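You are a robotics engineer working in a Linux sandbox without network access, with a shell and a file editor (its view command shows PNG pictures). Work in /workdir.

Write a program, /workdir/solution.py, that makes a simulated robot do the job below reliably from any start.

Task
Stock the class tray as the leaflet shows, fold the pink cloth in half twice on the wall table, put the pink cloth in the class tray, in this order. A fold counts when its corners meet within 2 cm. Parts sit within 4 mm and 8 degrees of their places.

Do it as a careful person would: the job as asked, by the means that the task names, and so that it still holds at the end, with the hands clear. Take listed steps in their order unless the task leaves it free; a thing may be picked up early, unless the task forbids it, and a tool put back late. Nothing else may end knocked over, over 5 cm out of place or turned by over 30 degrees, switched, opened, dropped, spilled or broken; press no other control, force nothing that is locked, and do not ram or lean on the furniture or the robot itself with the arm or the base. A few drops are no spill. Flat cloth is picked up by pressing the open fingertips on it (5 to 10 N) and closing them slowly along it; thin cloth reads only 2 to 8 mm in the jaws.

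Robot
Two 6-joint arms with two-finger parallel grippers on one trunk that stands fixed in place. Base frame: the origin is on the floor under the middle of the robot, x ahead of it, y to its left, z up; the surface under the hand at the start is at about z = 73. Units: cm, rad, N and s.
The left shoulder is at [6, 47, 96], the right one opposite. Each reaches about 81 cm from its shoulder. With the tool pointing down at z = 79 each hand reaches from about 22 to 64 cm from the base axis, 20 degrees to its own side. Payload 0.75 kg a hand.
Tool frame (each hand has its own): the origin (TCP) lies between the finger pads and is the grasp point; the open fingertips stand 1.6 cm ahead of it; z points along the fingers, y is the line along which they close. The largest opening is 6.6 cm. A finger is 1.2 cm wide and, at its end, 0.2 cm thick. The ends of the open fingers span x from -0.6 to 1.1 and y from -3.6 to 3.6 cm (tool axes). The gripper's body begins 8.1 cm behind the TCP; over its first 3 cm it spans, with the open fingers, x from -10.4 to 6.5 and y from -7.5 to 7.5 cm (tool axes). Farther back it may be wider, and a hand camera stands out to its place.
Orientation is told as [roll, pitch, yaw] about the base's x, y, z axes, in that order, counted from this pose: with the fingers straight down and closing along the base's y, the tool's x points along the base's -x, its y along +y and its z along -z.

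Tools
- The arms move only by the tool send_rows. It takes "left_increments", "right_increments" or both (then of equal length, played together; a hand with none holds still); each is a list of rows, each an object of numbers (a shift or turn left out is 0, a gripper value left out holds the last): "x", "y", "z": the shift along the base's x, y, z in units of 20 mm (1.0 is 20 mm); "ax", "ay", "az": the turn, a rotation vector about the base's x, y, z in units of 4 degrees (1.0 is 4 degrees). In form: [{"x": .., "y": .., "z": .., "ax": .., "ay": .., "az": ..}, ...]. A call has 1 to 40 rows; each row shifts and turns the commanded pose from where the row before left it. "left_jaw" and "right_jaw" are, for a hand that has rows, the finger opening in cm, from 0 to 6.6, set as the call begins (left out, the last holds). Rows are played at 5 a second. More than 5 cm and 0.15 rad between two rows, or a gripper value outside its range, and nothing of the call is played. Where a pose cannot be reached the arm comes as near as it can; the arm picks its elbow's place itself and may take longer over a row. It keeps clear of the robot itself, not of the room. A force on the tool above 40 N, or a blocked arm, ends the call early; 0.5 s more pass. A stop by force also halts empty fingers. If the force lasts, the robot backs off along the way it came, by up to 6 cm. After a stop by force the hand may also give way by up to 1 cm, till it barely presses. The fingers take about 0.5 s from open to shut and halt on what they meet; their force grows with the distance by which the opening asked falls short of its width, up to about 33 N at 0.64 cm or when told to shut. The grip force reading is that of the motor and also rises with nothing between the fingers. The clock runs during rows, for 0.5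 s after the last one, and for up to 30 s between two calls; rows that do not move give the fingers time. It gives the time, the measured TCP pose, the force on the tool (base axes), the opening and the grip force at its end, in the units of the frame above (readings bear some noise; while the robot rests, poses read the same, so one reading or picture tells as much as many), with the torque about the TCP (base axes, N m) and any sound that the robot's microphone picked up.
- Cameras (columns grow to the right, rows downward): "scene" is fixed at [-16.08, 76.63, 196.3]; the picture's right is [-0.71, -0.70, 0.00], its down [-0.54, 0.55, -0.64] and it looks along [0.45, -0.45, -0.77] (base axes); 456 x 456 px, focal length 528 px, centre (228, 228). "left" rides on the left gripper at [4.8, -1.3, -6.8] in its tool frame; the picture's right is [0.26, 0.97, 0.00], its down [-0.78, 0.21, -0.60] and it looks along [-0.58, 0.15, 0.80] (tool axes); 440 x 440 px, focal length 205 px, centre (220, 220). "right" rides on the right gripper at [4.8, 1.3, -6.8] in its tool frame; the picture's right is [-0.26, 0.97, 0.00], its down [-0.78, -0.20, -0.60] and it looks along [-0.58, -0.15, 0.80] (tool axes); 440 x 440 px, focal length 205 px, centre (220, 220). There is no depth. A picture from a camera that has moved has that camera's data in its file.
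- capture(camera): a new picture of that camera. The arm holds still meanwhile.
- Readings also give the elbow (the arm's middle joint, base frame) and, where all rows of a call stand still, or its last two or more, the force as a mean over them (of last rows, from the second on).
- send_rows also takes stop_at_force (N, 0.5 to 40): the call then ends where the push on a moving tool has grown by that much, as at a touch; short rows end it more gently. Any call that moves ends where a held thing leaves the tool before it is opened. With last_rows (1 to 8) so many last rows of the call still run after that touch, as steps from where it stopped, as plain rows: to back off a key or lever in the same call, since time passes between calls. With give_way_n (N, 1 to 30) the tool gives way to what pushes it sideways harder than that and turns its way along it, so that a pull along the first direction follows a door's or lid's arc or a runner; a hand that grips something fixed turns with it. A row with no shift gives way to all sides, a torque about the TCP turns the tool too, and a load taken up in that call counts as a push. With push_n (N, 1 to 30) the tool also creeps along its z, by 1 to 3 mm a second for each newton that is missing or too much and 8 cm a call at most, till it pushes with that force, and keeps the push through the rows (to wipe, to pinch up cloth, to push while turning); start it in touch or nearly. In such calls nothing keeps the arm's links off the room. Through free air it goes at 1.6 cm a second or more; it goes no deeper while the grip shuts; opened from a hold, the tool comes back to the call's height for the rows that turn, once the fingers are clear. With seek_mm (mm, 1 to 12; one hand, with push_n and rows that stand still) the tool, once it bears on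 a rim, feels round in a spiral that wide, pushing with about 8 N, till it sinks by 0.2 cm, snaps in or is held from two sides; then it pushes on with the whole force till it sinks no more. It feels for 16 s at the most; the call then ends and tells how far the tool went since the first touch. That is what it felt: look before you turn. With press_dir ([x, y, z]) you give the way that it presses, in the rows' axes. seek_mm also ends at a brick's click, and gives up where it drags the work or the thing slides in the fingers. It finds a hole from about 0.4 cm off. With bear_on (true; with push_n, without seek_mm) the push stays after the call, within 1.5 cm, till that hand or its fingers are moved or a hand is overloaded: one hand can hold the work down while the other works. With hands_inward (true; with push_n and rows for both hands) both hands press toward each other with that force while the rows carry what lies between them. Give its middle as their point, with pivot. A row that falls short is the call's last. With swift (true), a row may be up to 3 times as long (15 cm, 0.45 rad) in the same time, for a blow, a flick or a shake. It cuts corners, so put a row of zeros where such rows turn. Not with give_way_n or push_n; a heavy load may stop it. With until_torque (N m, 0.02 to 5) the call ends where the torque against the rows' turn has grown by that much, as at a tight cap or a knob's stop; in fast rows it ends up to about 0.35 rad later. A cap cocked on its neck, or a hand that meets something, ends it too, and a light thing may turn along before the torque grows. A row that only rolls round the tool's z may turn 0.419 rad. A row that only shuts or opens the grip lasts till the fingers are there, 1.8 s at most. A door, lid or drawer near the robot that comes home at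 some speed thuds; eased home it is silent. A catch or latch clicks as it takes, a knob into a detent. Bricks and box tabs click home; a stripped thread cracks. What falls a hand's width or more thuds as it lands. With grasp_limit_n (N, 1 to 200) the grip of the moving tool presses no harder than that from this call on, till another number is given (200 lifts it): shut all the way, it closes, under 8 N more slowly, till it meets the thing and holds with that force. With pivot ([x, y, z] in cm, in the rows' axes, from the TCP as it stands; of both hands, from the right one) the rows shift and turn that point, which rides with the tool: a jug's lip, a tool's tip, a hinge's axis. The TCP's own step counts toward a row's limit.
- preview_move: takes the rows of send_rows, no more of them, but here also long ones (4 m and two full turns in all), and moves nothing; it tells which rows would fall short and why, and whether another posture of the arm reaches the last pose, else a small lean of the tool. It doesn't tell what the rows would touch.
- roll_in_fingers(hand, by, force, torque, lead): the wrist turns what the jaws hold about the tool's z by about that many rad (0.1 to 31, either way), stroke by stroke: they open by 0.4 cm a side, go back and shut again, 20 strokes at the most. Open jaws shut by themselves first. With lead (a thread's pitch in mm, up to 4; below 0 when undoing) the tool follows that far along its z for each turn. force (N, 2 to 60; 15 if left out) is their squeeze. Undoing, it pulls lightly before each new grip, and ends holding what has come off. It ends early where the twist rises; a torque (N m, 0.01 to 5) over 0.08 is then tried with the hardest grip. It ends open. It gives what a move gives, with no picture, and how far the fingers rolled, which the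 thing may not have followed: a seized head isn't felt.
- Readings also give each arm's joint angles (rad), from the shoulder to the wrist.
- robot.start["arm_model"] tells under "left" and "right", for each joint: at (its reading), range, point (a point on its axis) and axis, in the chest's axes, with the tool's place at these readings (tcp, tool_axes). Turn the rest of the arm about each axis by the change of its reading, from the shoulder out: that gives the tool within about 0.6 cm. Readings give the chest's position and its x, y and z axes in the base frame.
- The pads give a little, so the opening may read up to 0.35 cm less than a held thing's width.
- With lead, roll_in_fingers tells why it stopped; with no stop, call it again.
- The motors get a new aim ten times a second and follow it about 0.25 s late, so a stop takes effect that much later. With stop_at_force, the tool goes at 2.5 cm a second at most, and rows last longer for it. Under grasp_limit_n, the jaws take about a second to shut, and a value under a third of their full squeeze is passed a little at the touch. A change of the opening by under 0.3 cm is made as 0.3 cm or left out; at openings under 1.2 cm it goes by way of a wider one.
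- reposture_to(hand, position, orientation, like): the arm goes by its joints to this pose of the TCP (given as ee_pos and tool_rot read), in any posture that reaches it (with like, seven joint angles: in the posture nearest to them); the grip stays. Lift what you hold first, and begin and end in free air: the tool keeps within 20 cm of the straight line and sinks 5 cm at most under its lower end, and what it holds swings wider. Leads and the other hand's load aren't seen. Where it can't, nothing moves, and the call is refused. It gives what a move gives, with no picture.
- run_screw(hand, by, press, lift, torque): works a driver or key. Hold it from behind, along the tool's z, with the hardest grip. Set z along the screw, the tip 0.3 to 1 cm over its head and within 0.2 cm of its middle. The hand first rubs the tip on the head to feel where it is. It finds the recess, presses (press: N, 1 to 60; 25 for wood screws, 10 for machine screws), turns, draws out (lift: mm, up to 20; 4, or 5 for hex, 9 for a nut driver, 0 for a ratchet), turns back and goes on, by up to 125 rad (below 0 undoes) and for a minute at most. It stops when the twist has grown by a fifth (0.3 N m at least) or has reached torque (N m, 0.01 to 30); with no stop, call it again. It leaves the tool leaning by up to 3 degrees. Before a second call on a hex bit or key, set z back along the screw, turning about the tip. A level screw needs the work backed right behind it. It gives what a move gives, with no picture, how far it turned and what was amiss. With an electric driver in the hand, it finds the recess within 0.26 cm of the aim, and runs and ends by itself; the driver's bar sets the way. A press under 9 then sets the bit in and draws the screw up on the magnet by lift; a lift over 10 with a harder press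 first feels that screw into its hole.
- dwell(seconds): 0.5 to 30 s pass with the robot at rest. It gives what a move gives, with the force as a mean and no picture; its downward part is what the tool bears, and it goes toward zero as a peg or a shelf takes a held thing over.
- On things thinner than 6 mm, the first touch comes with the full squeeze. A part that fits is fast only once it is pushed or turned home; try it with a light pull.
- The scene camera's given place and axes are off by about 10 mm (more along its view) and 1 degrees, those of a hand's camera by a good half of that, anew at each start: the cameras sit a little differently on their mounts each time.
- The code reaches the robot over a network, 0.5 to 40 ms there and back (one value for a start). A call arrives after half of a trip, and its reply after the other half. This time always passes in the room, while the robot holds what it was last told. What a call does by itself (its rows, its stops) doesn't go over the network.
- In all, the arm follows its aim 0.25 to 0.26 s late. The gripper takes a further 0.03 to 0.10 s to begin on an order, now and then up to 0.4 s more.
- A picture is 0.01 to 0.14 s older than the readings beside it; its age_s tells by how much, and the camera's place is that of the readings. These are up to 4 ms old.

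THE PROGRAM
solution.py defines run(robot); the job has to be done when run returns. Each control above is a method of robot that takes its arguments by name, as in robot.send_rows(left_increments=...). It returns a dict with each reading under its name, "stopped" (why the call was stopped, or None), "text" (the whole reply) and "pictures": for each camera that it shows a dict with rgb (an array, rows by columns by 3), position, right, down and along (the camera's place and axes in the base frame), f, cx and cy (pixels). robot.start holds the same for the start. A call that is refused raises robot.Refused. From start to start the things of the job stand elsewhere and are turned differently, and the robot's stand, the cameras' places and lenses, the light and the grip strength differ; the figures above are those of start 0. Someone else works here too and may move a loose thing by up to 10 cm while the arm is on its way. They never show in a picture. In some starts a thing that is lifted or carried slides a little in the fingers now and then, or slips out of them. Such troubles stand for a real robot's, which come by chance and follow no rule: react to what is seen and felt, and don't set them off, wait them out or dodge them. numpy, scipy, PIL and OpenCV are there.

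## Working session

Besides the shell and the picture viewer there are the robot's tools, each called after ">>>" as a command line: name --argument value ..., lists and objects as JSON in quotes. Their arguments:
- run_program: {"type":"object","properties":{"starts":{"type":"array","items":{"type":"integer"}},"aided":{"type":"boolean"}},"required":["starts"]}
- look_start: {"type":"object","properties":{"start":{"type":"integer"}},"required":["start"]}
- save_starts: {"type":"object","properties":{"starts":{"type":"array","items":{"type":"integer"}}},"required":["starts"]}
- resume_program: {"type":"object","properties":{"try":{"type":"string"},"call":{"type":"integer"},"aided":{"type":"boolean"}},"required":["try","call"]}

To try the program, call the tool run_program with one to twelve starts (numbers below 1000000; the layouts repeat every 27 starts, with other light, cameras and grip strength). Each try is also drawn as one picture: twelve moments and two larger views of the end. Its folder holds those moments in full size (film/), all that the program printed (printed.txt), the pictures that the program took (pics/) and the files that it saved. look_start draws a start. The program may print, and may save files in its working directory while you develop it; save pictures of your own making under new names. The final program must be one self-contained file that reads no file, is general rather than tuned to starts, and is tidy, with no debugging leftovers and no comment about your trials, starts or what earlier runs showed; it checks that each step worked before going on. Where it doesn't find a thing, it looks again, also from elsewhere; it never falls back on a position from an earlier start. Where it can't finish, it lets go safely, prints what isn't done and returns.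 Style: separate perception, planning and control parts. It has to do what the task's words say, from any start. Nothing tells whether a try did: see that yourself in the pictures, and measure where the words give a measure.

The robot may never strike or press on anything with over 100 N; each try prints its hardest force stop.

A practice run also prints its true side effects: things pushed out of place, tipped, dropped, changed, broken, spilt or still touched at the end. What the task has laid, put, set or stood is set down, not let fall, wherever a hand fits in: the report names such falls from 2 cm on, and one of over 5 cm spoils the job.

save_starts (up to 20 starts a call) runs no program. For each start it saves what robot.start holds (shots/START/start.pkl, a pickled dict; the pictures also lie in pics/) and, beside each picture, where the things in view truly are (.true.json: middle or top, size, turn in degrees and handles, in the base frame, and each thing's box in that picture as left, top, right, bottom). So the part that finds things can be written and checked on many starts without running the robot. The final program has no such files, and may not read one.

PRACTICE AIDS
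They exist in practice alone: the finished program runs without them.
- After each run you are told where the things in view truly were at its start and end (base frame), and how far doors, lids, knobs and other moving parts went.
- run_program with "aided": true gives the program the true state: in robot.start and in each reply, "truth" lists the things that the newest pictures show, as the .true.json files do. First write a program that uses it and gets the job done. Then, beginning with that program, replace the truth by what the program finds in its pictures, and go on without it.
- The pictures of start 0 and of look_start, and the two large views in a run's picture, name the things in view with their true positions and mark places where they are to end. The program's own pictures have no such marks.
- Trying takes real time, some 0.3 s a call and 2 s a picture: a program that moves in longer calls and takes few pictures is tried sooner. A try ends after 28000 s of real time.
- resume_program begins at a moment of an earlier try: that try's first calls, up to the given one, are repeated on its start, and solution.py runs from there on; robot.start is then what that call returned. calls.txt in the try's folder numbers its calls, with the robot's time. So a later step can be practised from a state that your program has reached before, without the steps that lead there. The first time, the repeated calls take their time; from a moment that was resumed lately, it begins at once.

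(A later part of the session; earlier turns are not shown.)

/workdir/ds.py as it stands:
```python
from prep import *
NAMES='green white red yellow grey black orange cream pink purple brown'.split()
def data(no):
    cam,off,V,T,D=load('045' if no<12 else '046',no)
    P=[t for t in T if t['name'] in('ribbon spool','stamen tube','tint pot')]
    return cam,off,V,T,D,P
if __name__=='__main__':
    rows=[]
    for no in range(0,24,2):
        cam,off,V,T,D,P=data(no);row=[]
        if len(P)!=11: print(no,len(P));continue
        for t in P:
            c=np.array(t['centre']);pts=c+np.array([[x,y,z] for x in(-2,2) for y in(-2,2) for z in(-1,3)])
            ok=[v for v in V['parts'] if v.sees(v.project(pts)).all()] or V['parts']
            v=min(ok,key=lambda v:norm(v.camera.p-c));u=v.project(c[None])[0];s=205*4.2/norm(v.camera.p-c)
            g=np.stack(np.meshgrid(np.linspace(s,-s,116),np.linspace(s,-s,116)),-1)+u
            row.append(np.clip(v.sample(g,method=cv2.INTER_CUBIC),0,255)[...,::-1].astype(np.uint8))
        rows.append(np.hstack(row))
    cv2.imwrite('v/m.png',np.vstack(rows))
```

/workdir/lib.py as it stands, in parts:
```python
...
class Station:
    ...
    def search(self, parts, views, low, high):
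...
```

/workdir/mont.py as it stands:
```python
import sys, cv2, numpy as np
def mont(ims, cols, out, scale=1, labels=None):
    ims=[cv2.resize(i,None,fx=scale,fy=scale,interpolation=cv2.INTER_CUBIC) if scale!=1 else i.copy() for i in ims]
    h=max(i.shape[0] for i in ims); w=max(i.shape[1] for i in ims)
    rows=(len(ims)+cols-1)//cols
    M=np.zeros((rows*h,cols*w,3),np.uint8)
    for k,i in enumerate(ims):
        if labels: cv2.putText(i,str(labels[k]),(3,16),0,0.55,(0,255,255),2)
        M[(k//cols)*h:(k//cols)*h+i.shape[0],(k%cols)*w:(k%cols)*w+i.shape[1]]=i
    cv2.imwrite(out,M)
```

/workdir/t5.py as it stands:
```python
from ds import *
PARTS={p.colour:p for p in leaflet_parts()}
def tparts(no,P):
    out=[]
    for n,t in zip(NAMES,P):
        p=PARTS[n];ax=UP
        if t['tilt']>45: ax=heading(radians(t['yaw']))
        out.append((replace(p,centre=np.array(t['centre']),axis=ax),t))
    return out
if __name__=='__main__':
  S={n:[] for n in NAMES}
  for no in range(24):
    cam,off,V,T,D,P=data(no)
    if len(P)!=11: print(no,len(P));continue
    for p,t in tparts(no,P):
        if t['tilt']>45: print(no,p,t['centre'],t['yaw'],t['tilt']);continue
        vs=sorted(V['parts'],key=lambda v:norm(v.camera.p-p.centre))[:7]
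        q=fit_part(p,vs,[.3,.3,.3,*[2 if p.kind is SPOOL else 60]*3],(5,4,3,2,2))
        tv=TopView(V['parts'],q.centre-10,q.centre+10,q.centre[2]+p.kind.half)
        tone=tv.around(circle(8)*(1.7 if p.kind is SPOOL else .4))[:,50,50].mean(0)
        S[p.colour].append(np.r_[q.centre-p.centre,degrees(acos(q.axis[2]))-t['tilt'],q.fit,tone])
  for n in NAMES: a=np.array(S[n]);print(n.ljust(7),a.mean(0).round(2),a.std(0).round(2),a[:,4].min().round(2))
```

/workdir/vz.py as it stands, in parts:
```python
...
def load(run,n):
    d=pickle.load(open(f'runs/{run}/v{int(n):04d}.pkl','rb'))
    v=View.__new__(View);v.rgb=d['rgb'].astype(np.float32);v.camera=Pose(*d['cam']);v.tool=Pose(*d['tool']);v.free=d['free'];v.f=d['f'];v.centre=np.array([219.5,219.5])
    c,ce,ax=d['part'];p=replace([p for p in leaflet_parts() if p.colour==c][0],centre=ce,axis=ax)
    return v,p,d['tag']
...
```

```bash
cd /workdir; for k in 0 1 11; do echo == $k; grep -E "TROUBLE|FAILED|DONE|PECK|STOP|Error|LOST|SHORT|UNFOLD|^end" runs/056_start$k/out.txt | cut -c1-175; done
```

```text
== 0
  PECK pot [ 0.02 -0.01 -1.03] IN [-13.2  -4.    4.6]
DONE purple pot 97 107.70 [[[35.0, -13.7, 73.1], [62.6, -13.5, 73.1], [63.2, 18.7, 73.1], [35.4, 19.5, 73.1]]]
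  PECK pot [ 0.2   0.16 -0.78] IN [-9.6 -2.5  3.4]
DONE brown pot 136 156.10 [[[35.0, -13.7, 73.1], [62.6, -13.5, 73.1], [63.2, 18.7, 73.1], [35.4, 19.5, 73.1]]]
  PECK spool [ 0.08  0.08 -0.07] blocked [-11.6  -5.8   9.2]
  PECK spool [-0.06 -0.12 -0.55] IN [-7.7 -4.3  4.1]
DONE green spool 181 209.10 [[[35.0, -13.7, 73.1], [62.6, -13.5, 73.1], [63.2, 18.7, 73.1], [35.4, 19.5, 73.1]]]
STOP 189 stopped in row 3 (left hand): the held thing left the tool; the commanded pose is now the measured one
TROUBLE 192 white spool the white spool slipped out of the fingers
  PECK spool [-0.06  0.01 -1.52] IN [-9.6 -2.   3.6]
DONE white spool 389 407.40 [[[35.0, -13.5, 73.1], [62.6, -13.5, 73.1], [63.2, 18.8, 73.1], [35.4, 19.5, 73.1]]]
  PECK spool [ 0.06 -0.12 -0.89] IN [ 1.4 -0.9  3.4]
DONE red spool 434 459.80 [[[35.1, -13.7, 73.1], [62.7, -13.5, 73.1], [63.3, 18.8, 73.1], [35.4, 19.6, 73.1]]]
  PECK spool [-0.03 -0.03 -1.48] IN [-8.2  0.   2.9]
DONE yellow spool 476 513.10 [[[35.1, -13.7, 73.1], [62.7, -13.5, 73.1], [63.3, 18.8, 73.1], [35.4, 19.6, 73.1]]]
  PECK spool [ 0.08 -0.09  0.04] blocked [-16.3  -6.5  10.5]
  PECK spool [0.35 0.09 0.16] blocked [-14.5  -4.7  12.2]
  PECK spool [-0.08 -0.19 -1.34] IN [-7.2 -2.6  3.4]
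DONE grey spool 534 577.80 [[[35.2, -13.8, 73.1], [62.8, -13.6, 73.1], [63.3, 18.8, 73.1], [35.4, 19.6, 73.1]]]
  PECK tube [ 1.03  0.29 -1.55] blocked [-7.3 -4.1  4.1]
  PECK tube [ 0.01  0.14 -0.07] blocked [-11.9  -6.   12.5]
  PECK tube [ 1.07  0.34 -1.75] blocked [-8.7 -3.8  3.6]
  PECK tube [ 0.49  0.05 -1.04] blocked [-3.8 -0.9  4.3]
  PECK tube [ 1.2   0.23 -1.66] blocked [-7.9 -3.8  4.1]
  PECK tube [ 0.94  0.14 -1.51] blocked [-8.6 -4.5  3.6]
  PECK tube [ 1.01  0.14 -1.56] blocked [-4.7 -1.7  3.7]
  PECK tube [-0.09  0.06 -0.13] blocked [-9.4 -4.1 15.1]
  PECK tube [ 0.51 -0.02 -1.39] blocked [-7.8 -2.2  4.2]
  PECK tube [ 0.26  0.03 -1.07] IN [-5.  -1.9  4.5]
DONE black tube 751 754.00 [[[35.2, -13.8, 73.1], [62.8, -13.6, 73.1], [63.3, 18.8, 73.1], [35.4, 19.6, 73.1]]]
  PECK tube [ 0.73  0.38 -1.7 ] blocked [-6.8 -3.7  3.9]
  PECK tube [ 0.82  0.43 -1.56] blocked [-7.3 -3.1  3.4]
  PECK tube [-0.32 -0.18 -1.25] IN [1.4 1.  4.6]
DONE orange tube 832 834.20 [[[35.2, -13.8, 73.1], [62.8, -13.6, 73.1], [63.3, 18.8, 73.1], [35.4, 19.6, 73.1]]]
  PECK tube [-0.13 -0.07 -1.41] IN [-7.3 -2.6  2.9]
DONE cream tube 885 890.30 [[[35.2, -13.8, 73.1], [62.8, -13.6, 73.1], [63.3, 18.8, 73.1], [35.4, 19.6, 73.1]]]
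TROUBLE 906 pink tube the pink tube is not where it was
  LOST AIM right [ 0.06 -0.55 -4.37  0.45  2.7   0.41] [ 1.1   0.71  0.99 -0.01  1.57 -0.03]
  LOST AIM left [ 0.9   0.11  1.33 -7.96 -1.43  8.73] [ 1.22  0.44  1.89 -1.05  0.45 -1.98]
  LOST AIM left [-1.17 -1.18  3.59  4.51 -0.98 -6.03] [ 0.7   0.69  1.36  0.92  1.   -1.77]
  PECK tube [-0.03  0.01 -0.88] IN [-2.6 -1.3  3.6]
DONE pink tube 960 997.90 [[[35.2, -13.8, 73.1], [62.8, -13.6, 73.1], [63.3, 18.8, 73.1], [35.4, 19.6, 73.1]]]
end 960 997.90 1049.89 59.01
== 1
  PECK pot [ 0.24  0.14 -0.27] blocked [-5.7 -1.6  4.5]
  PECK pot [ 0.31  0.15 -0.34] blocked [-0.9 -0.6  4.3]
  PECK pot [-0.09  0.06 -0.1 ] blocked [-8.9 -2.4  9.8]
  PECK pot [ 0.25  0.1  -0.56] IN [-1.2 -0.5  4.7]
DONE purple pot 123 129.00 [[[38.5, -13.7, 73.1], [66.3, -11.8, 73.4], [64.8, 20.3, 73.1], [36.9, 19.6, 73.1]]]
  PECK pot [ 0.11  0.06 -0.96] IN [-4.8 -1.2  4.1]
DONE brown pot 161 176.60 [[[38.5, -13.7, 73.1], [66.3, -11.8, 73.4], [64.8, 20.3, 73.1], [36.9, 19.6, 73.1]]]
  PECK spool [-0.02  0.01 -1.18] IN [-13.8  -6.8   5.7]
DONE green spool 200 227.60 [[[37.8, -13.9, 73.1], [65.6, -12.1, 73.1], [64.1, 20.3, 73.1], [36.2, 19.8, 73.1]]]
  PECK spool [-0.16  0.08 -0.9 ] IN [-5.  -0.4  3.9]
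DONE white spool 241 281.00 [[[60.7, -27.8, 74.9], [66.6, -5.1, 76.2], [51.4, 0.5, 73.1], [46.5, -19.8, 73.1]]]
  PECK spool [ 0.03  0.02 -1.05] IN [-7.5 -4.2  4.7]
DONE red spool 286 336.60 [[[60.7, -27.8, 74.9], [66.6, -5.1, 76.2], [51.4, 0.5, 73.1], [46.5, -19.8, 73.1]]]
  PECK spool [-0.04  0.02 -0.92] IN [-6.5 -1.1  2.9]
DONE yellow spool 328 387.90 [[[60.7, -27.8, 74.9], [66.6, -5.1, 76.2], [51.4, 0.5, 73.1], [46.5, -19.8, 73.1]]]
  PECK spool [ 0.14 -0.   -0.01] blocked [-8.8 -2.8  8.8]
  PECK spool [-0.13 -0.01 -0.99] IN [-9.8 -3.8  4. ]
DONE grey spool 374 439.70 [[[60.6, -27.8, 74.9], [66.6, -5.1, 76.2], [51.4, 0.5, 73.1], [46.5, -19.8, 73.1]]]
  PECK tube [ 0.13 -0.01 -0.78] IN [-8.2 -2.7  2.9]
DONE black tube 419 494.60 [[[60.6, -27.8, 74.9], [66.6, -5.1, 76.2], [51.4, 0.5, 73.1], [46.5, -19.8, 73.1]]]
  PECK tube [ 0.18  0.06 -1.03] IN [-8.9 -1.9  3.9]
DONE orange tube 457 546.10 [[[60.6, -27.8, 74.9], [66.6, -5.1, 76.2], [51.4, 0.5, 73.1], [46.5, -19.8, 73.1]]]
  PECK tube [-0.06  0.02 -0.67] IN [1.  0.3 2.9]
DONE cream tube 505 600.70 [[[60.6, -27.8, 74.9], [66.6, -5.1, 76.2], [51.4, 0.5, 73.1], [46.5, -19.8, 73.1]]]
  PECK tube [ 0.12  0.12 -0.91] IN [-4.4 -0.8  3.2]
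DONE pink tube 549 652.10 [[[60.6, -27.8, 74.9], [66.6, -5.1, 76.2], [51.4, 0.5, 73.1], [46.5, -19.8, 73.1]]]
end 549 652.10 626.60 33.74
== 11
  PECK pot [ 0.03  0.02 -0.88] IN [-4.6 -1.9  3.3]
DONE purple pot 106 120.30 [[[31.8, -9.1, 73.1], [59.3, -6.2, 73.1], [56.8, 25.8, 73.1], [29.0, 24.0, 73.1]]]
  PECK pot [ 0.44  0.38 -1.26] blocked [-5.6 -1.4  2.3]
  PECK pot [ 0.64  0.57 -1.25] blocked [-12.4  -3.2   2.7]
  PECK pot [-0.16 -0.08 -0.11] blocked [-14.5  -4.2  11.3]
  PECK pot [ 0.12  0.05 -0.66] IN [-0.1  0.2  3.5]
DONE brown pot 176 190.40 [[[31.8, -9.1, 73.1], [59.3, -6.2, 73.1], [56.8, 25.8, 73.1], [29.0, 24.0, 73.1]]]
  PECK spool [ 0.01 -0.08 -0.96] IN [-9.7 -3.2  3.5]
TROUBLE 212 green spool the green spool did not go home
  PECK spool [-0.01 -0.08 -1.03] IN [-5.7 -2.4  3.4]
TROUBLE 242 green spool the green spool did not go home
  PECK spool [0.09 0.07 0.04] blocked [-20.   -8.1   8. ]
  PECK spool [-0.01 -0.09 -0.82] IN [-15.9  -7.2   3. ]
TROUBLE 278 green spool the green spool did not go home
  PECK spool [0.08 0.04 0.  ] blocked [-16.9  -6.6  10.4]
  PECK spool [ 0.09  0.03 -0.01] blocked [-14.6  -6.4   9.3]
  PECK spool [0.03 0.04 0.17] blocked [-14.1  -7.3   4.7]
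  PECK spool [0.56 0.26 0.16] blocked [-15.6  -6.5   8.2]
  PECK spool [0.07 0.06 0.07] blocked [-19.6  -8.5   8.6]
  PECK spool [-0.   -0.06 -0.34] blocked [-1.9 -1.   2.7]
  PECK spool [-0.01 -0.08 -0.65] IN [-13.2  -5.7   3.4]
TROUBLE 370 green spool the green spool did not go home
TROUBLE 382 green spool the green spool is not where it was
TROUBLE 392 green spool the green spool is not where it was
FAILED green spool the green spool is not where it was
  PECK spool [-0.11 -0.05 -1.12] IN [-14.   -2.1   2.9]
DONE white spool 432 453.70 [[[59.7, -20.9, 75.2], [62.9, 5.2, 75.3], [50.8, 11.7, 73.1], [39.7, -13.7, 73.1]]]
  PECK spool [0.22 0.04 0.13] blocked [-15.1  -6.3   8.6]
  PECK spool [-0.05 -0.11 -0.74] IN [-14.1  -4.6   2.8]
DONE red spool 480 513.30 [[[59.8, -20.6, 73.8], [62.9, 5.2, 75.3], [50.8, 11.7, 73.1], [39.7, -13.7, 73.1]]]
  PECK spool [ 0.   -0.02 -0.67] IN [-0.4 -0.5  3.9]
DONE yellow spool 521 567.50 [[[59.8, -20.6, 73.8], [62.9, 5.2, 75.3], [50.8, 11.7, 73.1], [39.7, -13.7, 73.1]]]
  PECK spool [-0.14 -0.07 -0.79] IN [-13.8  -5.6   2.8]
DONE grey spool 557 613.70 [[[59.9, -20.6, 73.9], [62.9, 5.2, 75.3], [50.8, 11.7, 73.1], [39.7, -13.6, 73.1]]]
  PECK tube [ 0.   -0.02 -0.63] IN [-3.5 -2.8  4.1]
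DONE black tube 599 663.00 [[[59.5, -20.7, 76.5], [62.9, 5.2, 75.3], [50.0, 11.1, 73.1], [40.3, -14.4, 75.4]]]
  PECK tube [ 0.18  0.05 -0.82] IN [2.8 0.9 4.4]
DONE orange tube 640 714.50 [[[59.5, -20.7, 76.5], [62.9, 5.2, 75.3], [50.0, 11.1, 73.1], [40.3, -14.3, 75.4]]]
  PECK tube [ 0.13  0.15 -1.03] IN [-3.4 -0.8  3.6]
DONE cream tube 679 765.10 [[[59.7, -20.6, 76.4], [62.8, 5.2, 75.3], [50.0, 11.1, 73.1], [40.3, -14.3, 75.4]]]
  PECK tube [ 0.03  0.05 -0.67] IN [ 0.4 -1.6  3.1]
DONE pink tube 734 822.20 [[[59.7, -20.6, 76.4], [62.8, 5.2, 75.3], [50.0, 11.1, 73.1], [40.3, -14.3, 75.3]]]
end 734 822.20 887.25 50.18
```

```bash
cd /workdir && awk '/DONE green/{f=1} f{print} /DONE white/{exit}' runs/056_start1/out.txt | cut -c1-170; sed -n 215,228p runs/056_start1/calls.txt | cut -c1-260
```

```text
DONE green spool 200 227.60 [[[37.8, -13.9, 73.1], [65.6, -12.1, 73.1], [64.1, 20.3, 73.1], [36.2, 19.8, 73.1]]]
pick left white spool [53.37 52.06 74.11] [-0.01 -0.01  1.  ] cost 0.6 lean 16 az 50 open 6.6
  202 sight [53.48 51.84 74.03] fit 0.71 t-e [ 0.32  0.06 -0.13] 0
  204 sight [53.5  51.76 74.02] fit 0.66 t-e [ 0.3   0.14 -0.12] 0
  at [0.02 0.05 0.14]
  width 4.55 6.10 [-0.03  0.09  0.11]
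  squeezed 4.48 31.40
  211 held [41.61  0.23 76.71] fit 0.66 0.18 [ 0.35 -0.01  1.4 ] t-e [ 0.39 -0.13 -0.41] 1
  down [ 0.   -0.03  0.29] [  8.4 -10.   -0.6]
pick right white spool [41.5   0.28 74.02] [ 0. -0.  1.] cost 5.8 lean 35 az 30 open 6.6
  218 sight [41.73 -0.2  73.96] fit 0.65 t-e [ 0.07 -0.    0.04] 0
  220 sight [41.72 -0.16 73.95] fit 0.63 t-e [ 0.08 -0.04  0.05] 0
  at [-0.05  0.05 -0.07]
  width 4.35 5.00 [ 0.    0.04 -0.04]
  squeezed 4.28 31.20
  hover white spool [-28.33  38.66  -4.4 ] lean 0.32 cost 4.9 lean 35 az 10 open 5.4
  227 held [ 70.85 -38.34  82.61] fit 0.61 0.06 [0.65 0.   1.44] t-e [-0.05 -0.36  0.09] 0
    REL spool [-0.06  0.05  0.17] [57.3, -31.2] -89.00 0.73
  hover white spool [-0.13  0.02  2.17] lean 0.28 cost 5.1 lean 35 az 10 open 5.4
  229 held [ 70.93 -38.39  81.3 ] fit 0.62 0.01 [0.66 0.   1.43] t-e [-0.03 -0.31  0.1 ] 1
    REL spool [-0.07  0.11  0.05] [57.3, -31.2] -89.00 0.69
  hover white spool [ 0.02 -0.05  1.  ] lean 0.14 cost 5.1 lean 35 az 10 open 5.4
    off 0.33
    off 0.06
    off 0.08
    off 0.13
  234 held [ 71.2  -38.34  81.43] fit 0.62 0.00 [0.65 0.   1.43] t-e [-0.   -0.36  0.17] 2
    REL spool [-0.04  0.12  0.21] [57.3, -31.2] -89.00 0.66
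    off 0.09
  dipped [-0.16 -0.12 -0.94] [-5.  -0.4  3.9]
  236 held [ 70.81 -38.39  79.44] fit 0.62 0.00 [0.65 0.01 1.43] t-e [-0.01 -0.31  0.16] 1
    REL spool [ 0.08 -0.02  0.16] [57.2, -31.2] -89.00 0.55
  PECK spool [-0.16  0.08 -0.9 ] IN [-5.  -0.4  3.9]
  lower [0.02 0.02 1.49] [-12.1   0.3   4.5]
  lower [-0.02  0.   -0.05] [-15.4  -0.7   4.9]
  241 seated [ 70.9  -38.41  74.63] fit 0.58 [-0.08  0.04  0.11] 0.42 t-e [-0.   -0.39  0.07] 0
    REL spool [ 0.   -0.08  0.19] [57.3, -31.2] -89.00 0.76
DONE white spool 241 281.00 [[[60.7, -27.8, 74.9], [66.6, -5.1, 76.2], [51.4, 0.5, 73.1], [46.5, -19.8, 73.1]]]
215 249.8 s send_rows
216 254.2 s send_rows
217 257.3 s send_rows
218 257.3 s capture
219 259.0 s send_rows
220 259.1 s capture
221 260.4 s send_rows
222 261.2 s send_rows
223 262.9 s send_rows
224 264.1 s send_rows
225 265.5 s send_rows
226 270.1 s send_rows
227 270.1 s capture
228 271.2 s send_rows
```

```bash
cd /workdir && cat md.py; ls runs/056_start1/d02[0-3]*.jpg
```

```text
import sys,glob,cv2,numpy as np
from mont import mont
# md.py run cols size n1 n2 ...  (crop: c0 c1 c2 c3 through env)
import os
run,cols,size=sys.argv[1],int(sys.argv[2]),int(sys.argv[3]);ims=[];L=[]
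crop=list(map(int,os.environ.get('CROP','0 880 0 880').split()))
for n in sys.argv[4:]:
    r=run
    if ':' in n: r,n=n.split(':')
    im=cv2.imread(f'runs/{r}/d{int(n):04d}.jpg')[crop[0]:crop[1],crop[2]:crop[3]];ims.append(cv2.resize(im,None,fx=size/im.shape[1],fy=size/im.shape[1],interpolation=cv2.INTER_AREA));L.append(n)
mont(ims,cols,'v/m.png',1,L)
runs/056_start1/d0200.jpg
runs/056_start1/d0202.jpg
runs/056_start1/d0204.jpg
runs/056_start1/d0211.jpg
runs/056_start1/d0218.jpg
runs/056_start1/d0220.jpg
runs/056_start1/d0227.jpg
runs/056_start1/d0229.jpg
runs/056_start1/d0234.jpg
runs/056_start1/d0236.jpg
```

```bash
cd /workdir && python md.py 056_start1 3 500 211 218 220 227 229 241
```

```text
(no output)
```

View /workdir/v/m.png

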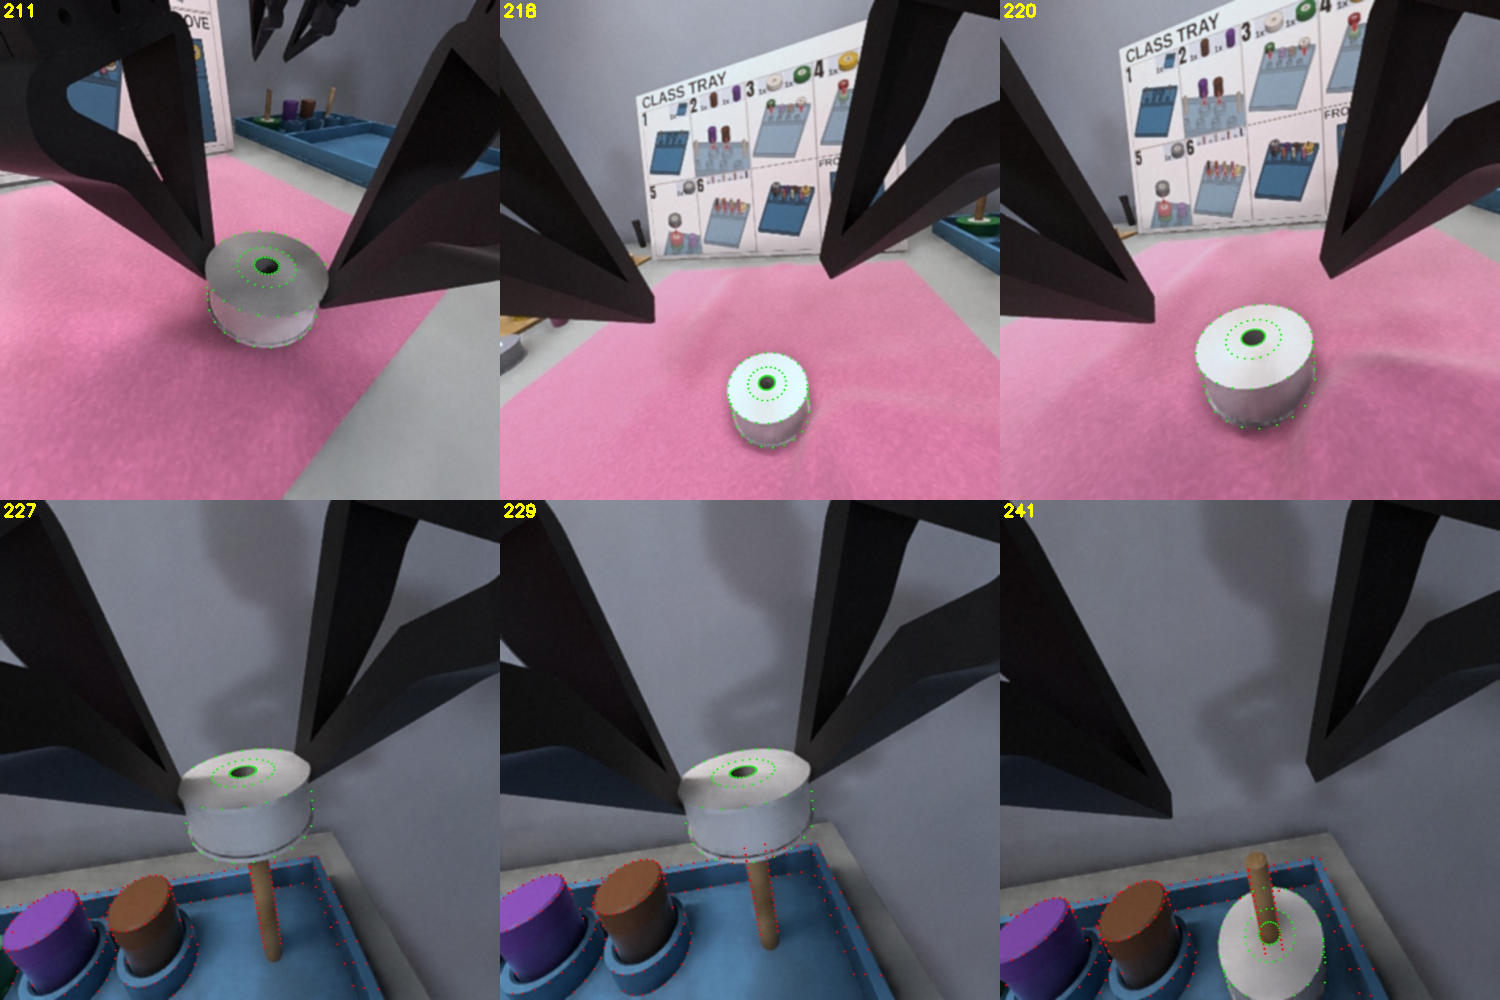

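```bash
cd /workdir && cat > t20.py <<'E'
import sys,glob,pickle,numpy as np
np.set_printoptions(precision=1,suppress=True,linewidth=200)
run=sys.argv[1];last=None
for f in sorted(glob.glob(f'runs/{run}/v*.pkl')):
    n=int(f[-8:-4])
    if len(sys.argv)>2 and not int(sys.argv[2])<=n<=int(sys.argv[3]): continue
    d=pickle.load(open(f,'rb'))
    c=[t for t in d['truth'] or [] if 'cloth' in t['name']]
    if not c: continue
    c=np.array(c[0]['corners'])
    if last is None or abs(c-last).max()>0.25: print(n,d['tag'],d['part'] and d['part'][0],d['tool'][0],c.ravel())
    last=c
E
for k in 0 1 11 6; do echo == $k; python t20.py 056_start$k 0 700| head -12; done
```

```text
== 0
58 sight purple [56.  36.4 83.6] [ 35.  -13.7  73.1  62.6 -13.5  73.1  63.2  18.7  73.1  35.4  19.5  73.1]
== 1
58 sight purple [70.8 48.  83.7] [ 38.5 -13.7  73.1  66.3 -11.8  73.4  64.8  20.3  73.1  36.9  19.6  73.1]
179 sight green [41.8 -3.6 83.7] [ 37.9 -14.   73.1  65.7 -12.   73.1  64.1  20.3  73.1  36.2  19.8  73.1]
218 sight white [38.8 -1.2 83.9] [ 35.6 -13.9  73.1  63.4 -12.5  73.1  61.4  20.1  73.1  33.6  18.8  73.1]
227 held white [ 70.6 -38.4  84.2] [ 60.7 -27.8  74.9  66.6  -5.1  76.2  51.4   0.5  73.1  46.5 -19.8  73.1]
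== 11
58 sight purple [32.7 26.9 83.2] [31.8 -9.1 73.1 59.3 -6.2 73.1 56.8 25.8 73.1 29.  24.  73.1]
194 sight green [33.5 -1.8 83.6] [31.5 -8.7 73.1 58.8 -6.8 73.1 56.8 25.8 73.1 29.  24.3 73.1]
202 held green [ 62.3 -18.9  84.2] [ 61.5 -19.2  81.   62.8   5.2  75.2  50.8  11.7  73.1  39.7 -13.8  73.1]
205 held green [ 62.7 -18.7  84.4] [ 61.5 -19.2  79.3  62.8   5.2  75.2  50.8  11.6  73.1  39.9 -14.   73.1]
207 held green [ 62.3 -18.9  81.9] [ 61.7 -19.2  76.7  62.8   5.2  75.2  50.8  11.6  73.1  39.9 -14.   73.1]
212 seated green [ 62.6 -18.9  84. ] [ 61.5 -18.8  74.7  62.8   5.2  75.3  50.8  11.6  73.1  39.9 -14.   73.1]
233 held green [ 62.3 -18.7  83.3] [ 61.6 -18.9  78.4  62.8   5.2  75.2  50.8  11.6  73.1  39.9 -13.9  73.1]
235 held green [ 62.7 -18.7  83.3] [ 60.6 -19.5  80.5  62.8   5.2  75.2  50.8  11.6  73.1  39.9 -13.9  73.1]
237 held green [ 62.4 -18.8  81.2] [ 60.5 -20.4  76.4  62.8   5.2  75.3  50.8  11.6  73.1  39.8 -13.9  73.1]
242 seated green [ 62.5 -18.9  83.7] [ 59.8 -21.2  75.1  62.8   5.2  75.3  50.8  11.7  73.1  39.8 -13.9  73.1]
480 seated red [ 63.  -18.4  83.6] [ 59.8 -20.6  73.8  62.9   5.2  75.3  50.8  11.7  73.1  39.7 -13.7  73.1]
595 held black [ 58.  -19.   82.2] [ 59.5 -20.8  75.9  62.8   5.2  75.3  50.5  11.4  73.1  39.8 -13.9  74.9]
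== 6
58 sight purple [31.3 30.5 83.6] [ 31.7 -15.2  73.1  59.4 -14.6  73.1  59.6  17.5  73.1  31.8  18.   73.1]
160 held green [ 41.3 -43.9  84.3] [ 45.6 -32.5  76.6  59.6 -21.   73.1  49.2  -5.7  73.1  33.6 -23.2  76. ]
212 seated white [ 39.3 -28.5  83.5] [ 44.8 -32.5  75.7  59.6 -21.   73.1  49.5  -5.9  73.1  34.  -23.9  76.8]
299 held yellow [ 39.2 -28.5  81.2] [ 44.8 -32.5  75.7  59.6 -21.   73.1  49.5  -5.9  73.1  33.9 -23.8  75.4]
304 seated yellow [ 39.3 -28.4  83.6] [ 44.7 -32.4  75.5  59.6 -21.   73.1  49.3  -6.   73.1  33.8 -26.   76.4]
477 held cream [ 44.9 -33.7  81.5] [ 44.3 -32.4  75.6  59.5 -21.1  73.1  49.3  -6.1  73.1  33.5 -26.3  75.8]
520 held pink [ 45.5 -28.7  82.7] [ 44.5 -32.5  76.1  59.5 -21.1  73.1  49.4  -6.2  73.1  33.4 -26.3  75.7]
523 held pink [ 44.3 -28.8  83.3] [ 44.5 -32.5  75.7  59.5 -21.1  73.1  49.4  -6.1  73.1  33.4 -26.3  75.7]
532 held pink [ 44.3 -29.2  83.3] [ 44.5 -32.4  75.5  59.5 -21.1  73.1  49.4  -6.1  73.1  33.4 -26.3  75.8]
538 held pink [ 45.  -28.9  82.7] [ 44.5 -32.4  75.8  59.5 -21.1  73.1  49.4  -6.1  73.1  33.4 -26.3  75.8]
541 held pink [ 44.3 -29.1  83.3] [ 44.5 -32.4  75.5  59.5 -21.1  73.1  49.4  -6.1  73.1  33.4 -26.3  75.8]
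546 held pink [ 44.8 -28.9  82.7] [ 44.5 -32.4  75.8  59.5 -21.1  73.1  49.4  -6.1  73.1  33.4 -26.4  75.9]
```

```bash
cd /workdir && cat > t21.py <<'E'
import sys,glob,pickle,re,numpy as np
np.set_printoptions(precision=2,suppress=True,linewidth=200)
def cl(run,n):
    try: d=pickle.load(open(f'{run}/v{n:04d}.pkl','rb'))
    except: return None
    c=[t for t in d['truth'] or [] if 'cloth' in t['name']]
    return np.array(c[0]['corners']) if c else None
def mv(a,b):
    if a is None or b is None: return -1
    return max(np.linalg.norm(b-x,axis=1).min() for x in a)
for run in sorted(glob.glob('runs/05[26]_start*')):
    L=open(run+'/out.txt').read().split('\n')
    for i,l in enumerate(L):
        if l.startswith('  down') and i+8<len(L) and 'spool' in L[i+1] and 'pick right' in L[i+1]:
            h=L[i-1]
            if 'held' not in h: continue
            n0=int(h.split()[0]);te=re.search(r't-e \[(.*?)\] (\S+)',h);dz=float(re.search(r'\[(.*?)\]',l).group(1).split()[2])
            S=[x for x in L[i+2:i+12] if ' sight ' in x];H=[x for x in L[i+2:i+14] if ' held ' in x]
            if not S or not H: continue
            a,b,c=cl(run,n0),cl(run,int(S[0].split()[0])),cl(run,int(H[0].split()[0]))
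            pos=re.search(r'\[(.*?)\]',S[0]).group(1)
            print(run[5:],n0,L[i+1].split()[2],'gap %.2f'%(dz+float(te.group(1).split()[2])),'tilt',te.group(2),'moved put %.1f pick %.1f'%(mv(a,b),mv(b,c)),pos,re.search(r't-e.*',S[0]).group(0))
E
python t21.py
```

```text
052_start0 143 green gap 0.17 tilt 1 moved put 0.0 pick 1.7 39.05  0.53 73.8  t-e [-0.05  0.07  0.2 ] 1
052_start0 181 white gap 0.60 tilt 0 moved put 0.3 pick 0.6 39.2   0.62 73.81 t-e [ 0.1  -0.02  0.19] 0
052_start0 221 red gap 0.37 tilt 1 moved put 0.0 pick 0.2 39.01  0.26 73.84 t-e [-0.01  0.14  0.16] 1
052_start0 376 red gap 0.64 tilt 87 moved put 0.0 pick 0.4 38.71 -0.47 75.04 t-e [-0.11 -0.03  0.26] 89
052_start0 393 red gap 0.29 tilt 1 moved put 0.0 pick 0.2 39.31 -1.34 73.85 t-e [-0.01  0.14  0.15] 0
052_start1 134 green gap 0.04 tilt 1 moved put 0.0 pick 16.4 41.53  0.24 74.1  t-e [ 0.37 -0.14 -0.1 ] 0
052_start11 134 green gap 0.03 tilt 0 moved put 0.0 pick 4.3 38.87 -0.45 74.49 t-e [ 0.33 -0.05 -0.49] 0
052_start11 182 green gap 0.08 tilt 0 moved put 0.9 pick 22.6 39.09  0.24 74.5  t-e [ 0.21  0.06 -0.5 ] 0
052_start11 224 white gap -0.02 tilt 1 moved put 0.2 pick 0.0 38.78 -0.61 74.55 t-e [ 0.22  0.01 -0.55] 0
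052_start11 257 red gap 0.00 tilt 2 moved put 0.1 pick 18.0 38.97 -0.39 74.57 t-e [ 0.23  0.09 -0.57] 0
052_start11 362 yellow gap 0.15 tilt 0 moved put 0.0 pick 0.0 38.72 -0.5  74.46 t-e [ 0.28  0.   -0.56] 0
052_start11 396 grey gap 0.02 tilt 0 moved put 0.0 pick 0.0 38.66 -0.29 74.46 t-e [ 0.24 -0.01 -0.56] 0
052_start3 135 green gap 0.09 tilt 0 moved put 0.1 pick 0.1 36.64  0.08 73.94 t-e [ 0.46 -0.18  0.06] 0
052_start3 167 white gap 0.18 tilt 1 moved put 0.0 pick 0.0 36.59 -0.12 73.98 t-e [ 0.41 -0.08  0.02] 0
052_start3 201 red gap 0.28 tilt 1 moved put 0.0 pick 0.0 36.46 -0.13 73.97 t-e [ 0.44 -0.17  0.03] 0
052_start6 138 green gap 0.29 tilt 1 moved put 0.0 pick 18.0 35.36  0.06 73.84 t-e [ 0.24 -0.26  0.16] 0
052_start6 176 white gap 0.28 tilt 3 moved put 0.0 pick 0.1 35.67  0.2  73.84 t-e [ 0.23 -0.3   0.16] 1
052_start7 136 green gap 0.13 tilt 1 moved put 0.0 pick 1.0 32.03  2.78 73.98 t-e [ 0.47 -2.38  0.02] 1
052_start7 184 white gap -0.08 tilt 1 moved put 0.1 pick 0.3 32.4   0.53 74.13 t-e [ 0.   -0.03 -0.13] 1
052_start7 217 red gap 0.20 tilt 0 moved put 0.0 pick 0.0 31.94  2.83 73.98 t-e [ 0.56 -2.33  0.02] 1
052_start7 394 yellow gap 0.15 tilt 1 moved put 0.0 pick 0.1 32.39  0.55 74.13 t-e [ 0.01 -0.05 -0.13] 1
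052_start7 454 grey gap -0.04 tilt 0 moved put 0.0 pick 1.0 32.27  0.86 74.18 t-e [ 0.13 -0.16 -0.18] 1
056_start0 147 green gap 0.29 tilt 0 moved put 0.0 pick 0.0 38.88  0.66 73.9  t-e [ 0.22 -0.06  0.1 ] 0
056_start0 268 white gap 0.21 tilt 2 moved put 0.0 pick 0.2 38.94  0.56 73.86 t-e [ 0.06 -0.06  0.14] 0
056_start0 400 red gap 0.33 tilt 0 moved put 0.0 pick 0.2 39.19 -0.16 73.87 t-e [ 0.11 -0.04  0.13] 0
056_start0 447 yellow gap 0.34 tilt 1 moved put 0.0 pick 0.0 39.    0.21 73.91 t-e [ 0.2  -0.01  0.09] 0
056_start0 489 grey gap 0.24 tilt 1 moved put 0.0 pick 0.1 39.15  0.21 73.89 t-e [ 0.05 -0.01  0.11] 1
056_start1 172 green gap 0.03 tilt 1 moved put 0.7 pick 0.1 41.79  0.68 74.12 t-e [ 0.31 -0.38 -0.12] 0
056_start1 211 white gap -0.12 tilt 1 moved put 2.8 pick 25.5 41.73 -0.2  73.96 t-e [ 0.07 -0.    0.04] 0
056_start1 252 red gap -0.05 tilt 1 moved put 0.0 pick 0.0 41.53  0.61 74.1  t-e [ 0.37 -0.41 -0.2 ] 0
056_start1 298 yellow gap -0.06 tilt 0 moved put 0.0 pick 0.0 41.71  0.32 73.98 t-e [ 0.19 -0.02 -0.08] 0
056_start1 340 grey gap -0.10 tilt 1 moved put 0.0 pick 0.0 41.42  0.87 74.02 t-e [ 0.38 -0.27 -0.12] 0
056_start11 187 green gap -0.10 tilt 0 moved put 0.8 pick 25.2 34.55 -0.27 74.28 t-e [ 0.25 -0.03 -0.28] 0
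056_start11 403 white gap -0.04 tilt 2 moved put 0.0 pick 0.0 34.57 -0.56 74.21 t-e [ 0.23 -0.04 -0.31] 0
056_start11 444 red gap -0.02 tilt 1 moved put 0.0 pick 0.0 34.6  -0.39 74.26 t-e [ 0.2   0.09 -0.36] 0
056_start11 492 yellow gap 0.16 tilt 1 moved put 0.0 pick 0.0 34.76 -0.56 74.27 t-e [ 0.24  0.06 -0.37] 0
056_start11 533 grey gap -0.08 tilt 1 moved put 0.0 pick 0.0 34.74 -0.25 74.24 t-e [ 0.16  0.15 -0.34] 0
056_start6 144 green gap -0.01 tilt 1 moved put 0.0 pick 29.4 35.56  0.45 73.87 t-e [ 0.34 -0.25  0.13] 0
056_start6 182 white gap 0.21 tilt 1 moved put 0.0 pick 0.0 35.45  0.1  73.81 t-e [ 0.35 -0.3   0.09] 0
056_start6 223 red gap 0.25 tilt 1 moved put 0.0 pick 0.0 35.61  0.31 73.81 t-e [ 0.29 -0.21  0.09] 0
056_start6 264 yellow gap -0.06 tilt 1 moved put 0.0 pick 0.0 35.43  0.43 73.83 t-e [ 0.27 -0.23  0.07] 0
056_start6 315 grey gap 0.21 tilt 1 moved put 0.0 pick 0.0 35.41  0.08 73.82 t-e [ 0.29 -0.28  0.08] 0
```

```bash
cd /workdir && cat t10.py; cat src/c_cloth.py
```

```text
from t5 import *
import time
KL,KR=Kinematics('left'),Kinematics('right')
def desc(K,m):
    if m.pose is None or m.cost==np.inf: return 'NONE'
    z=m.pose.R[:,2];return f"{m.cost:.1f} lean{degrees(acos(-z[2])):.0f} az{degrees(bearing(z)):.0f} o{m.opening:.1f}"
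for no in (map(int,sys.argv[1:]) if sys.argv[1:] else range(24)):
    cam,off,V,T,D,P=data(no);views=V['parts']+V['cloth']
    g=lambda n,k:([t for d in D for t in d['truth'] if t['name']==n and k in t]+[{k:[0,0,0]}])[0]
    lo,hi=find_table(views);room=Room(lo,hi,find_board(views,lo,hi),find_leaflet(views,lo,hi))
    tt=g('class tray','centre');room.tray=Tray(Pose([*tt['centre'][:2],73],rot_z(radians(tt['yaw']+90))))
    M={k:likely_places(views,k,lo+[0,60,0],hi,(73,73.6)) for k in(SPOOL,TUBE,POT)}
    for p in leaflet_parts():
        f=find_part(p,M[p.kind],views)
        if f is None: print('lost',p);continue
        room.parts[p.colour]=f if f.upright else with_cap_found(f,nearest_views(views,f.centre,3))
    spot=np.array([max(39,np.array(g('pink cloth','corners')['corners'])[:,0].min()+4),0,73.15]);t0=time.time();line=[];worst=0
    for p in leaflet_parts():
        if p.colour not in room.parts: continue
        f=room.parts[p.colour];m=plan_carry(KL,room,f,relay_goals(f,spot))
        if m.cost>3: line.append(f"L {f.colour}{'' if f.upright else '(L)'} {f.centre[:2].round(0)} {desc(KL,m)}")
        f=relay_goals(f,spot)[0][1];room.parts[p.colour]=f
        m=plan_carry(KR,room,f,[(0,room.seated(f))],release_heights(f))
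        if m.cost<np.inf:
            r=plan_release(KR,room,f.moved(m.pose.inverse()),[(0,room.seated(f))],release_heights(f));h=(r.pose(f.moved(m.pose.inverse()).centre)-room.seated(f).centre)[2]
        if m.cost>4 or len(sys.argv)>1: line.append(f"R {f.colour} {desc(KR,m)}"+(f" -> {desc(KR,r)} h{h:.1f}" if m.cost<np.inf else ''))
        del room.parts[p.colour];room.stocked.append(p)
    print(no,f'{time.time()-t0:.0f}s',' | '.join(line))
# ======================================================================================
# Perception: the cloth, and the arms' joint offsets from its edges
# ======================================================================================

CLOTH_Z = TABLE_Z + 0.12


def cloth_mask(view, least=1500):
    red, blue = chroma(view.rgb)
    pink = (red > 0.28) & (red < 1.15) & (blue > 0.02) & (blue < red * 0.85) & (view.rgb[..., 0] > 55)
    mask = cv2.morphologyEx(pink.astype(np.uint8), cv2.MORPH_OPEN, np.ones((3, 3)))
    _, labels, stats, _ = cv2.connectedComponentsWithStats(mask)
    return (mask & (stats[:, cv2.CC_STAT_AREA] >= least)[labels]).astype(np.uint8)


def cloth_outline(view):
    """Pixels on the cloth's outline, with the outward normals."""
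    pixels, normals = [np.zeros((0, 2))], [np.zeros((0, 2))]
    for contour in cv2.findContours(cloth_mask(view), cv2.RETR_EXTERNAL, cv2.CHAIN_APPROX_NONE)[0]:
        line = contour[:, 0].astype(float)
        along = unit(np.roll(line, -5, 0) - np.roll(line, 5, 0))
        pixels.append(line[::4])
        normals.append((along[:, ::-1] * [-1, 1])[::4])
    pixels, normals = np.vstack(pixels), np.vstack(normals)
    seen = view.sees(pixels) & view.sees(pixels + 4 * normals)
    pixels, normals = pixels[seen], normals[seen]
    if not len(pixels):
        return pixels, normals
    profiles = view.profiles(pixels, normals, 3)
    offsets, strength = peaks(rises(profiles[..., 1] - profiles[..., 0]))
    clean = (strength > 5) & (profiles[:, -1].mean(1) > 0.4 * profiles[:, 0].mean(1))
    return (pixels + normals * offsets[:, None])[clean], normals[clean]


def table_gains(views):
    """Colour gains that make the table top round the cloth neutral."""
    colours = []
    for view in views:
        pixels, normals = cloth_outline(view)
        colours.append(view.sample(pixels + 5 * normals))
    colours = np.vstack(colours)
    return 1 / np.median(colours / colours.mean(1, keepdims=True), 0)


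def find_offsets(camera, views):
    """The joint offsets that make the open cloth's four edges agree in all views, and its corners."""
    outlines = [cloth_outline(view) for view in views]
    points = [view.on_level(pixels, CLOTH_Z) for view, (pixels, _) in zip(views, outlines)]
    tangents = [unit(view.on_level(pixels + normals[:, ::-1] * [-1, 1], CLOTH_Z) - p)
                for view, (pixels, normals), p in zip(views, outlines, points)]
    facing = np.concatenate([np.arctan2(t[:, 0], -t[:, 1]) for t in tangents])
    if len(facing) < 200:
        raise Trouble("the cloth is not in sight")
    yaw = np.angle(np.exp(4j * facing).sum()) / 4
    sides = np.round((facing - yaw) / (pi / 2)).astype(int) % 4
    usable = np.cos(4 * (facing - yaw)) > 0.3
    if min(np.bincount(sides[usable], minlength=4)) < 10:
        raise Trouble("an edge of the cloth is not in sight")
    points = np.vstack(points)
    middle = np.median(points, 0)
    ranges = np.concatenate([norm(v.on_level(o[0], CLOTH_Z) - v.camera.p, axis=1) for v, o in zip(views, outlines)])
    angles = yaw + np.arange(4) * pi / 2
    spans = [np.median((points[usable & (sides == k)] - middle) @ heading(angles[k])) for k in range(4)]

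    def misses(x):
        for view in views:
            camera.place(view, x[:6])
        flat = np.vstack([view.on_level(pixels, CLOTH_Z) for view, (pixels, _) in zip(views, outlines)]) - middle
        across = flat[:, 0] * np.cos(x[6:10])[sides] + flat[:, 1] * np.sin(x[6:10])[sides] - x[10:][sides]
        return (across * views[0].f / ranges)[usable]

    x = np.r_[np.zeros(6), angles, spans]
    stiffness = np.r_[200, 60, 60, 60, 60, 20, np.full(4, 1.0), np.full(4, 0.01)]
    start = x.copy()
    for scale in (12, 6, 3, 1.5, 0.8, 0.8):
        now = misses(x)
        slopes = np.stack([(misses(x + 1e-4 * e) - now) / 1e-4 for e in np.eye(14)], 1)
        x += robust_step(slopes, -now, np.ones(len(now)), scale, stiffness, start - x)
    spread = np.median(abs(misses(x)))
    lines = np.c_[np.cos(x[6:10]), np.sin(x[6:10])]
    corners = [np.r_[np.linalg.solve(lines[[k - 1, k]], x[10:][[k - 1, k]]), 0] + middle for k in range(4)]
    return x[:6], np.array(corners), spread


def waist_offsets(shoulders, corners):
    """The turn of each arm about its waist that makes both see the cloth in the same place."""
    swing = [np.cross(UP, c - shoulder)[:, :2].ravel() for shoulder, c in zip(shoulders, corners)]
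    apart = (corners[1] - corners[0])[:, :2].ravel()
    return np.linalg.lstsq(np.c_[swing[0], -swing[1]], apart, rcond=None)[0]


def edge_points(views):
    """Points on the cloth's outline on the table, with their outward directions."""
    points, facing = [], []
    for view in views:
        pixels, normals = cloth_outline(view)
        flat = view.on_level(pixels, CLOTH_Z)
        along = unit(view.on_level(pixels + normals[:, ::-1] * [-1, 1], CLOTH_Z) - flat)
        points.append(flat)
        facing.append(np.cross(UP, along))
    return np.vstack(points), np.vstack(facing)


def find_cloth(views, yaw):
    """The corners of the cloth as it lies, anticlockwise from the near right one of a cloth turned by `yaw`."""
    points, facing = edge_points(views)
    if len(points) < 30:
        return None
    angles = np.arctan2(facing[:, 1], facing[:, 0])
    yaw += np.angle(np.exp(4j * (angles - yaw)).sum()) / 4
    middle = np.median(points, 0)
    lines = []
    for k in (2, 3, 0, 1):
        normal = heading(yaw + k * pi / 2)
        along = np.cross(UP, normal)
        side = points[facing @ normal > 0.87] - middle
        if len(side) < 6:
            return None
        level = np.median(side @ normal)
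        shift, slope = robust_step(np.c_[np.ones(len(side)), side @ along], side @ normal - level,
                                   np.ones(len(side)), 0.15, [0.01, 3.0], np.zeros(2))
        lines.append(np.r_[(normal - slope * along)[:2], level + shift])
    lines = np.array(lines)
    return np.array([middle + np.r_[np.linalg.solve(lines[[k, (k + 1) % 4], :2], lines[[k, (k + 1) % 4], 2]), 0]
                     for k in range(4)])
```

```bash
cd /workdir && cat t5.py | head -30; ls shots | wc -l; cat > t22.py <<'E'
from lib import *
import json,glob,pickle
np.set_printoptions(precision=1,suppress=True,linewidth=200)
def layout(k):
    T={}
    for f in glob.glob(f'shots/{k}/pics/*.true.json')+glob.glob(f'shots/{k}/*.true.json'):
        d=json.load(open(f))
        for t in (d if isinstance(d,list) else d.get('things',d)):
            T[(t['name'],str(t.get('centre',t.get('top'))))]=t
    return list(T.values())
if __name__=='__main__':
    for t in layout(0): print({k:v for k,v in t.items() if k!='box'})
E
python t22.py
```

```text
from ds import *
PARTS={p.colour:p for p in leaflet_parts()}
def tparts(no,P):
    out=[]
    for n,t in zip(NAMES,P):
        p=PARTS[n];ax=UP
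        if t['tilt']>45: ax=heading(radians(t['yaw']))
        out.append((replace(p,centre=np.array(t['centre']),axis=ax),t))
    return out
if __name__=='__main__':
  S={n:[] for n in NAMES}
  for no in range(24):
    cam,off,V,T,D,P=data(no)
    if len(P)!=11: print(no,len(P));continue
    for p,t in tparts(no,P):
        if t['tilt']>45: print(no,p,t['centre'],t['yaw'],t['tilt']);continue
        vs=sorted(V['parts'],key=lambda v:norm(v.camera.p-p.centre))[:7]
        q=fit_part(p,vs,[.3,.3,.3,*[2 if p.kind is SPOOL else 60]*3],(5,4,3,2,2))
        tv=TopView(V['parts'],q.centre-10,q.centre+10,q.centre[2]+p.kind.half)
        tone=tv.around(circle(8)*(1.7 if p.kind is SPOOL else .4))[:,50,50].mean(0)
        S[p.colour].append(np.r_[q.centre-p.centre,degrees(acos(q.axis[2]))-t['tilt'],q.fit,tone])
  for n in NAMES: a=np.array(S[n]);print(n.ljust(7),a.mean(0).round(2),a.std(0).round(2),a[:,4].min().round(2))
31
{'name': 'class tray', 'centre': [53.4, -29.7, 76.4], 'size': [23.0, 35.0, 6.8], 'yaw': -93.0, 'tilt': 0, 'foot_top_z': [73.0, 79.8]}
{'name': 'ribbon spool', 'centre': [43.7, 37.9, 74.5], 'size': [4.6, 4.4, 1.8], 'yaw': 152.0, 'tilt': 0, 'foot_top_z': [73.6, 75.4]}
{'name': 'ribbon spool', 'centre': [48.1, 51.1, 74.2], 'size': [4.6, 4.4, 1.8], 'yaw': -62.0, 'tilt': 8, 'foot_top_z': [72.9, 75.5]}
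{'name': 'ribbon spool', 'centre': [45.3, 25.8, 73.9], 'size': [4.6, 4.4, 1.8], 'yaw': 90.0, 'tilt': 0, 'foot_top_z': [73.0, 74.8]}
{'name': 'ribbon spool', 'centre': [36.4, 48.5, 74.4], 'size': [4.6, 4.4, 1.8], 'yaw': -161.0, 'tilt': 15, 'foot_top_z': [72.8, 76.1]}
{'name': 'ribbon spool', 'centre': [73.2, 49.2, 73.9], 'size': [4.6, 4.4, 1.8], 'yaw': -35.0, 'tilt': 0, 'foot_top_z': [73.0, 74.8]}
{'name': 'stamen tube', 'centre': [35.3, 34.2, 76.4], 'size': [1.8, 1.8, 6.8], 'yaw': -33.0, 'tilt': 0, 'foot_top_z': [73.0, 79.8]}
{'name': 'stamen tube', 'centre': [38.0, 26.5, 73.9], 'size': [1.8, 1.8, 6.8], 'yaw': 175.0, 'tilt': 89, 'foot_top_z': [72.5, 75.2]}
{'name': 'stamen tube', 'centre': [51.9, 33.8, 77.0], 'size': [1.8, 1.8, 6.8], 'yaw': -110.0, 'tilt': 0, 'foot_top_z': [73.6, 80.4]}
{'name': 'stamen tube', 'centre': [72.5, 34.0, 76.4], 'size': [1.8, 1.8, 6.8], 'yaw': -66.0, 'tilt': 0, 'foot_top_z': [73.0, 79.8]}
{'name': 'tint pot', 'centre': [57.7, 36.3, 75.7], 'size': [2.7, 2.7, 4.2], 'yaw': -70.0, 'tilt': 0, 'foot_top_z': [73.6, 77.8]}
{'name': 'tint pot', 'centre': [59.5, 43.9, 75.7], 'size': [2.7, 2.7, 4.2], 'yaw': 123.0, 'tilt': 0, 'foot_top_z': [73.6, 77.8]}
{'name': 'pink cloth', 'centre': [49.1, 2.8, 73.1], 'corners': [[35.0, -13.7, 73.1], [62.6, -13.5, 73.1], [63.2, 18.7, 73.1], [35.4, 19.5, 73.1]], 'top_z': 74.1, 'own_corners': [[35.4, 19.5, 73.1], [35.0, -13.7, 73.1], [62.6, -13.5, 73.1], [63.2, 18.7, 73.1]], 'lies_open': 0.98}
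{'name': 'wall table', 'top': [56.0, 5.0, 73.0], 'size': [98.0, 45.7], 'yaw': -90.0}
{'name': 'class tray', 'top': [47.6, -29.4, 73.5], 'size': [22.0, 22.5], 'yaw': -93.0}
```

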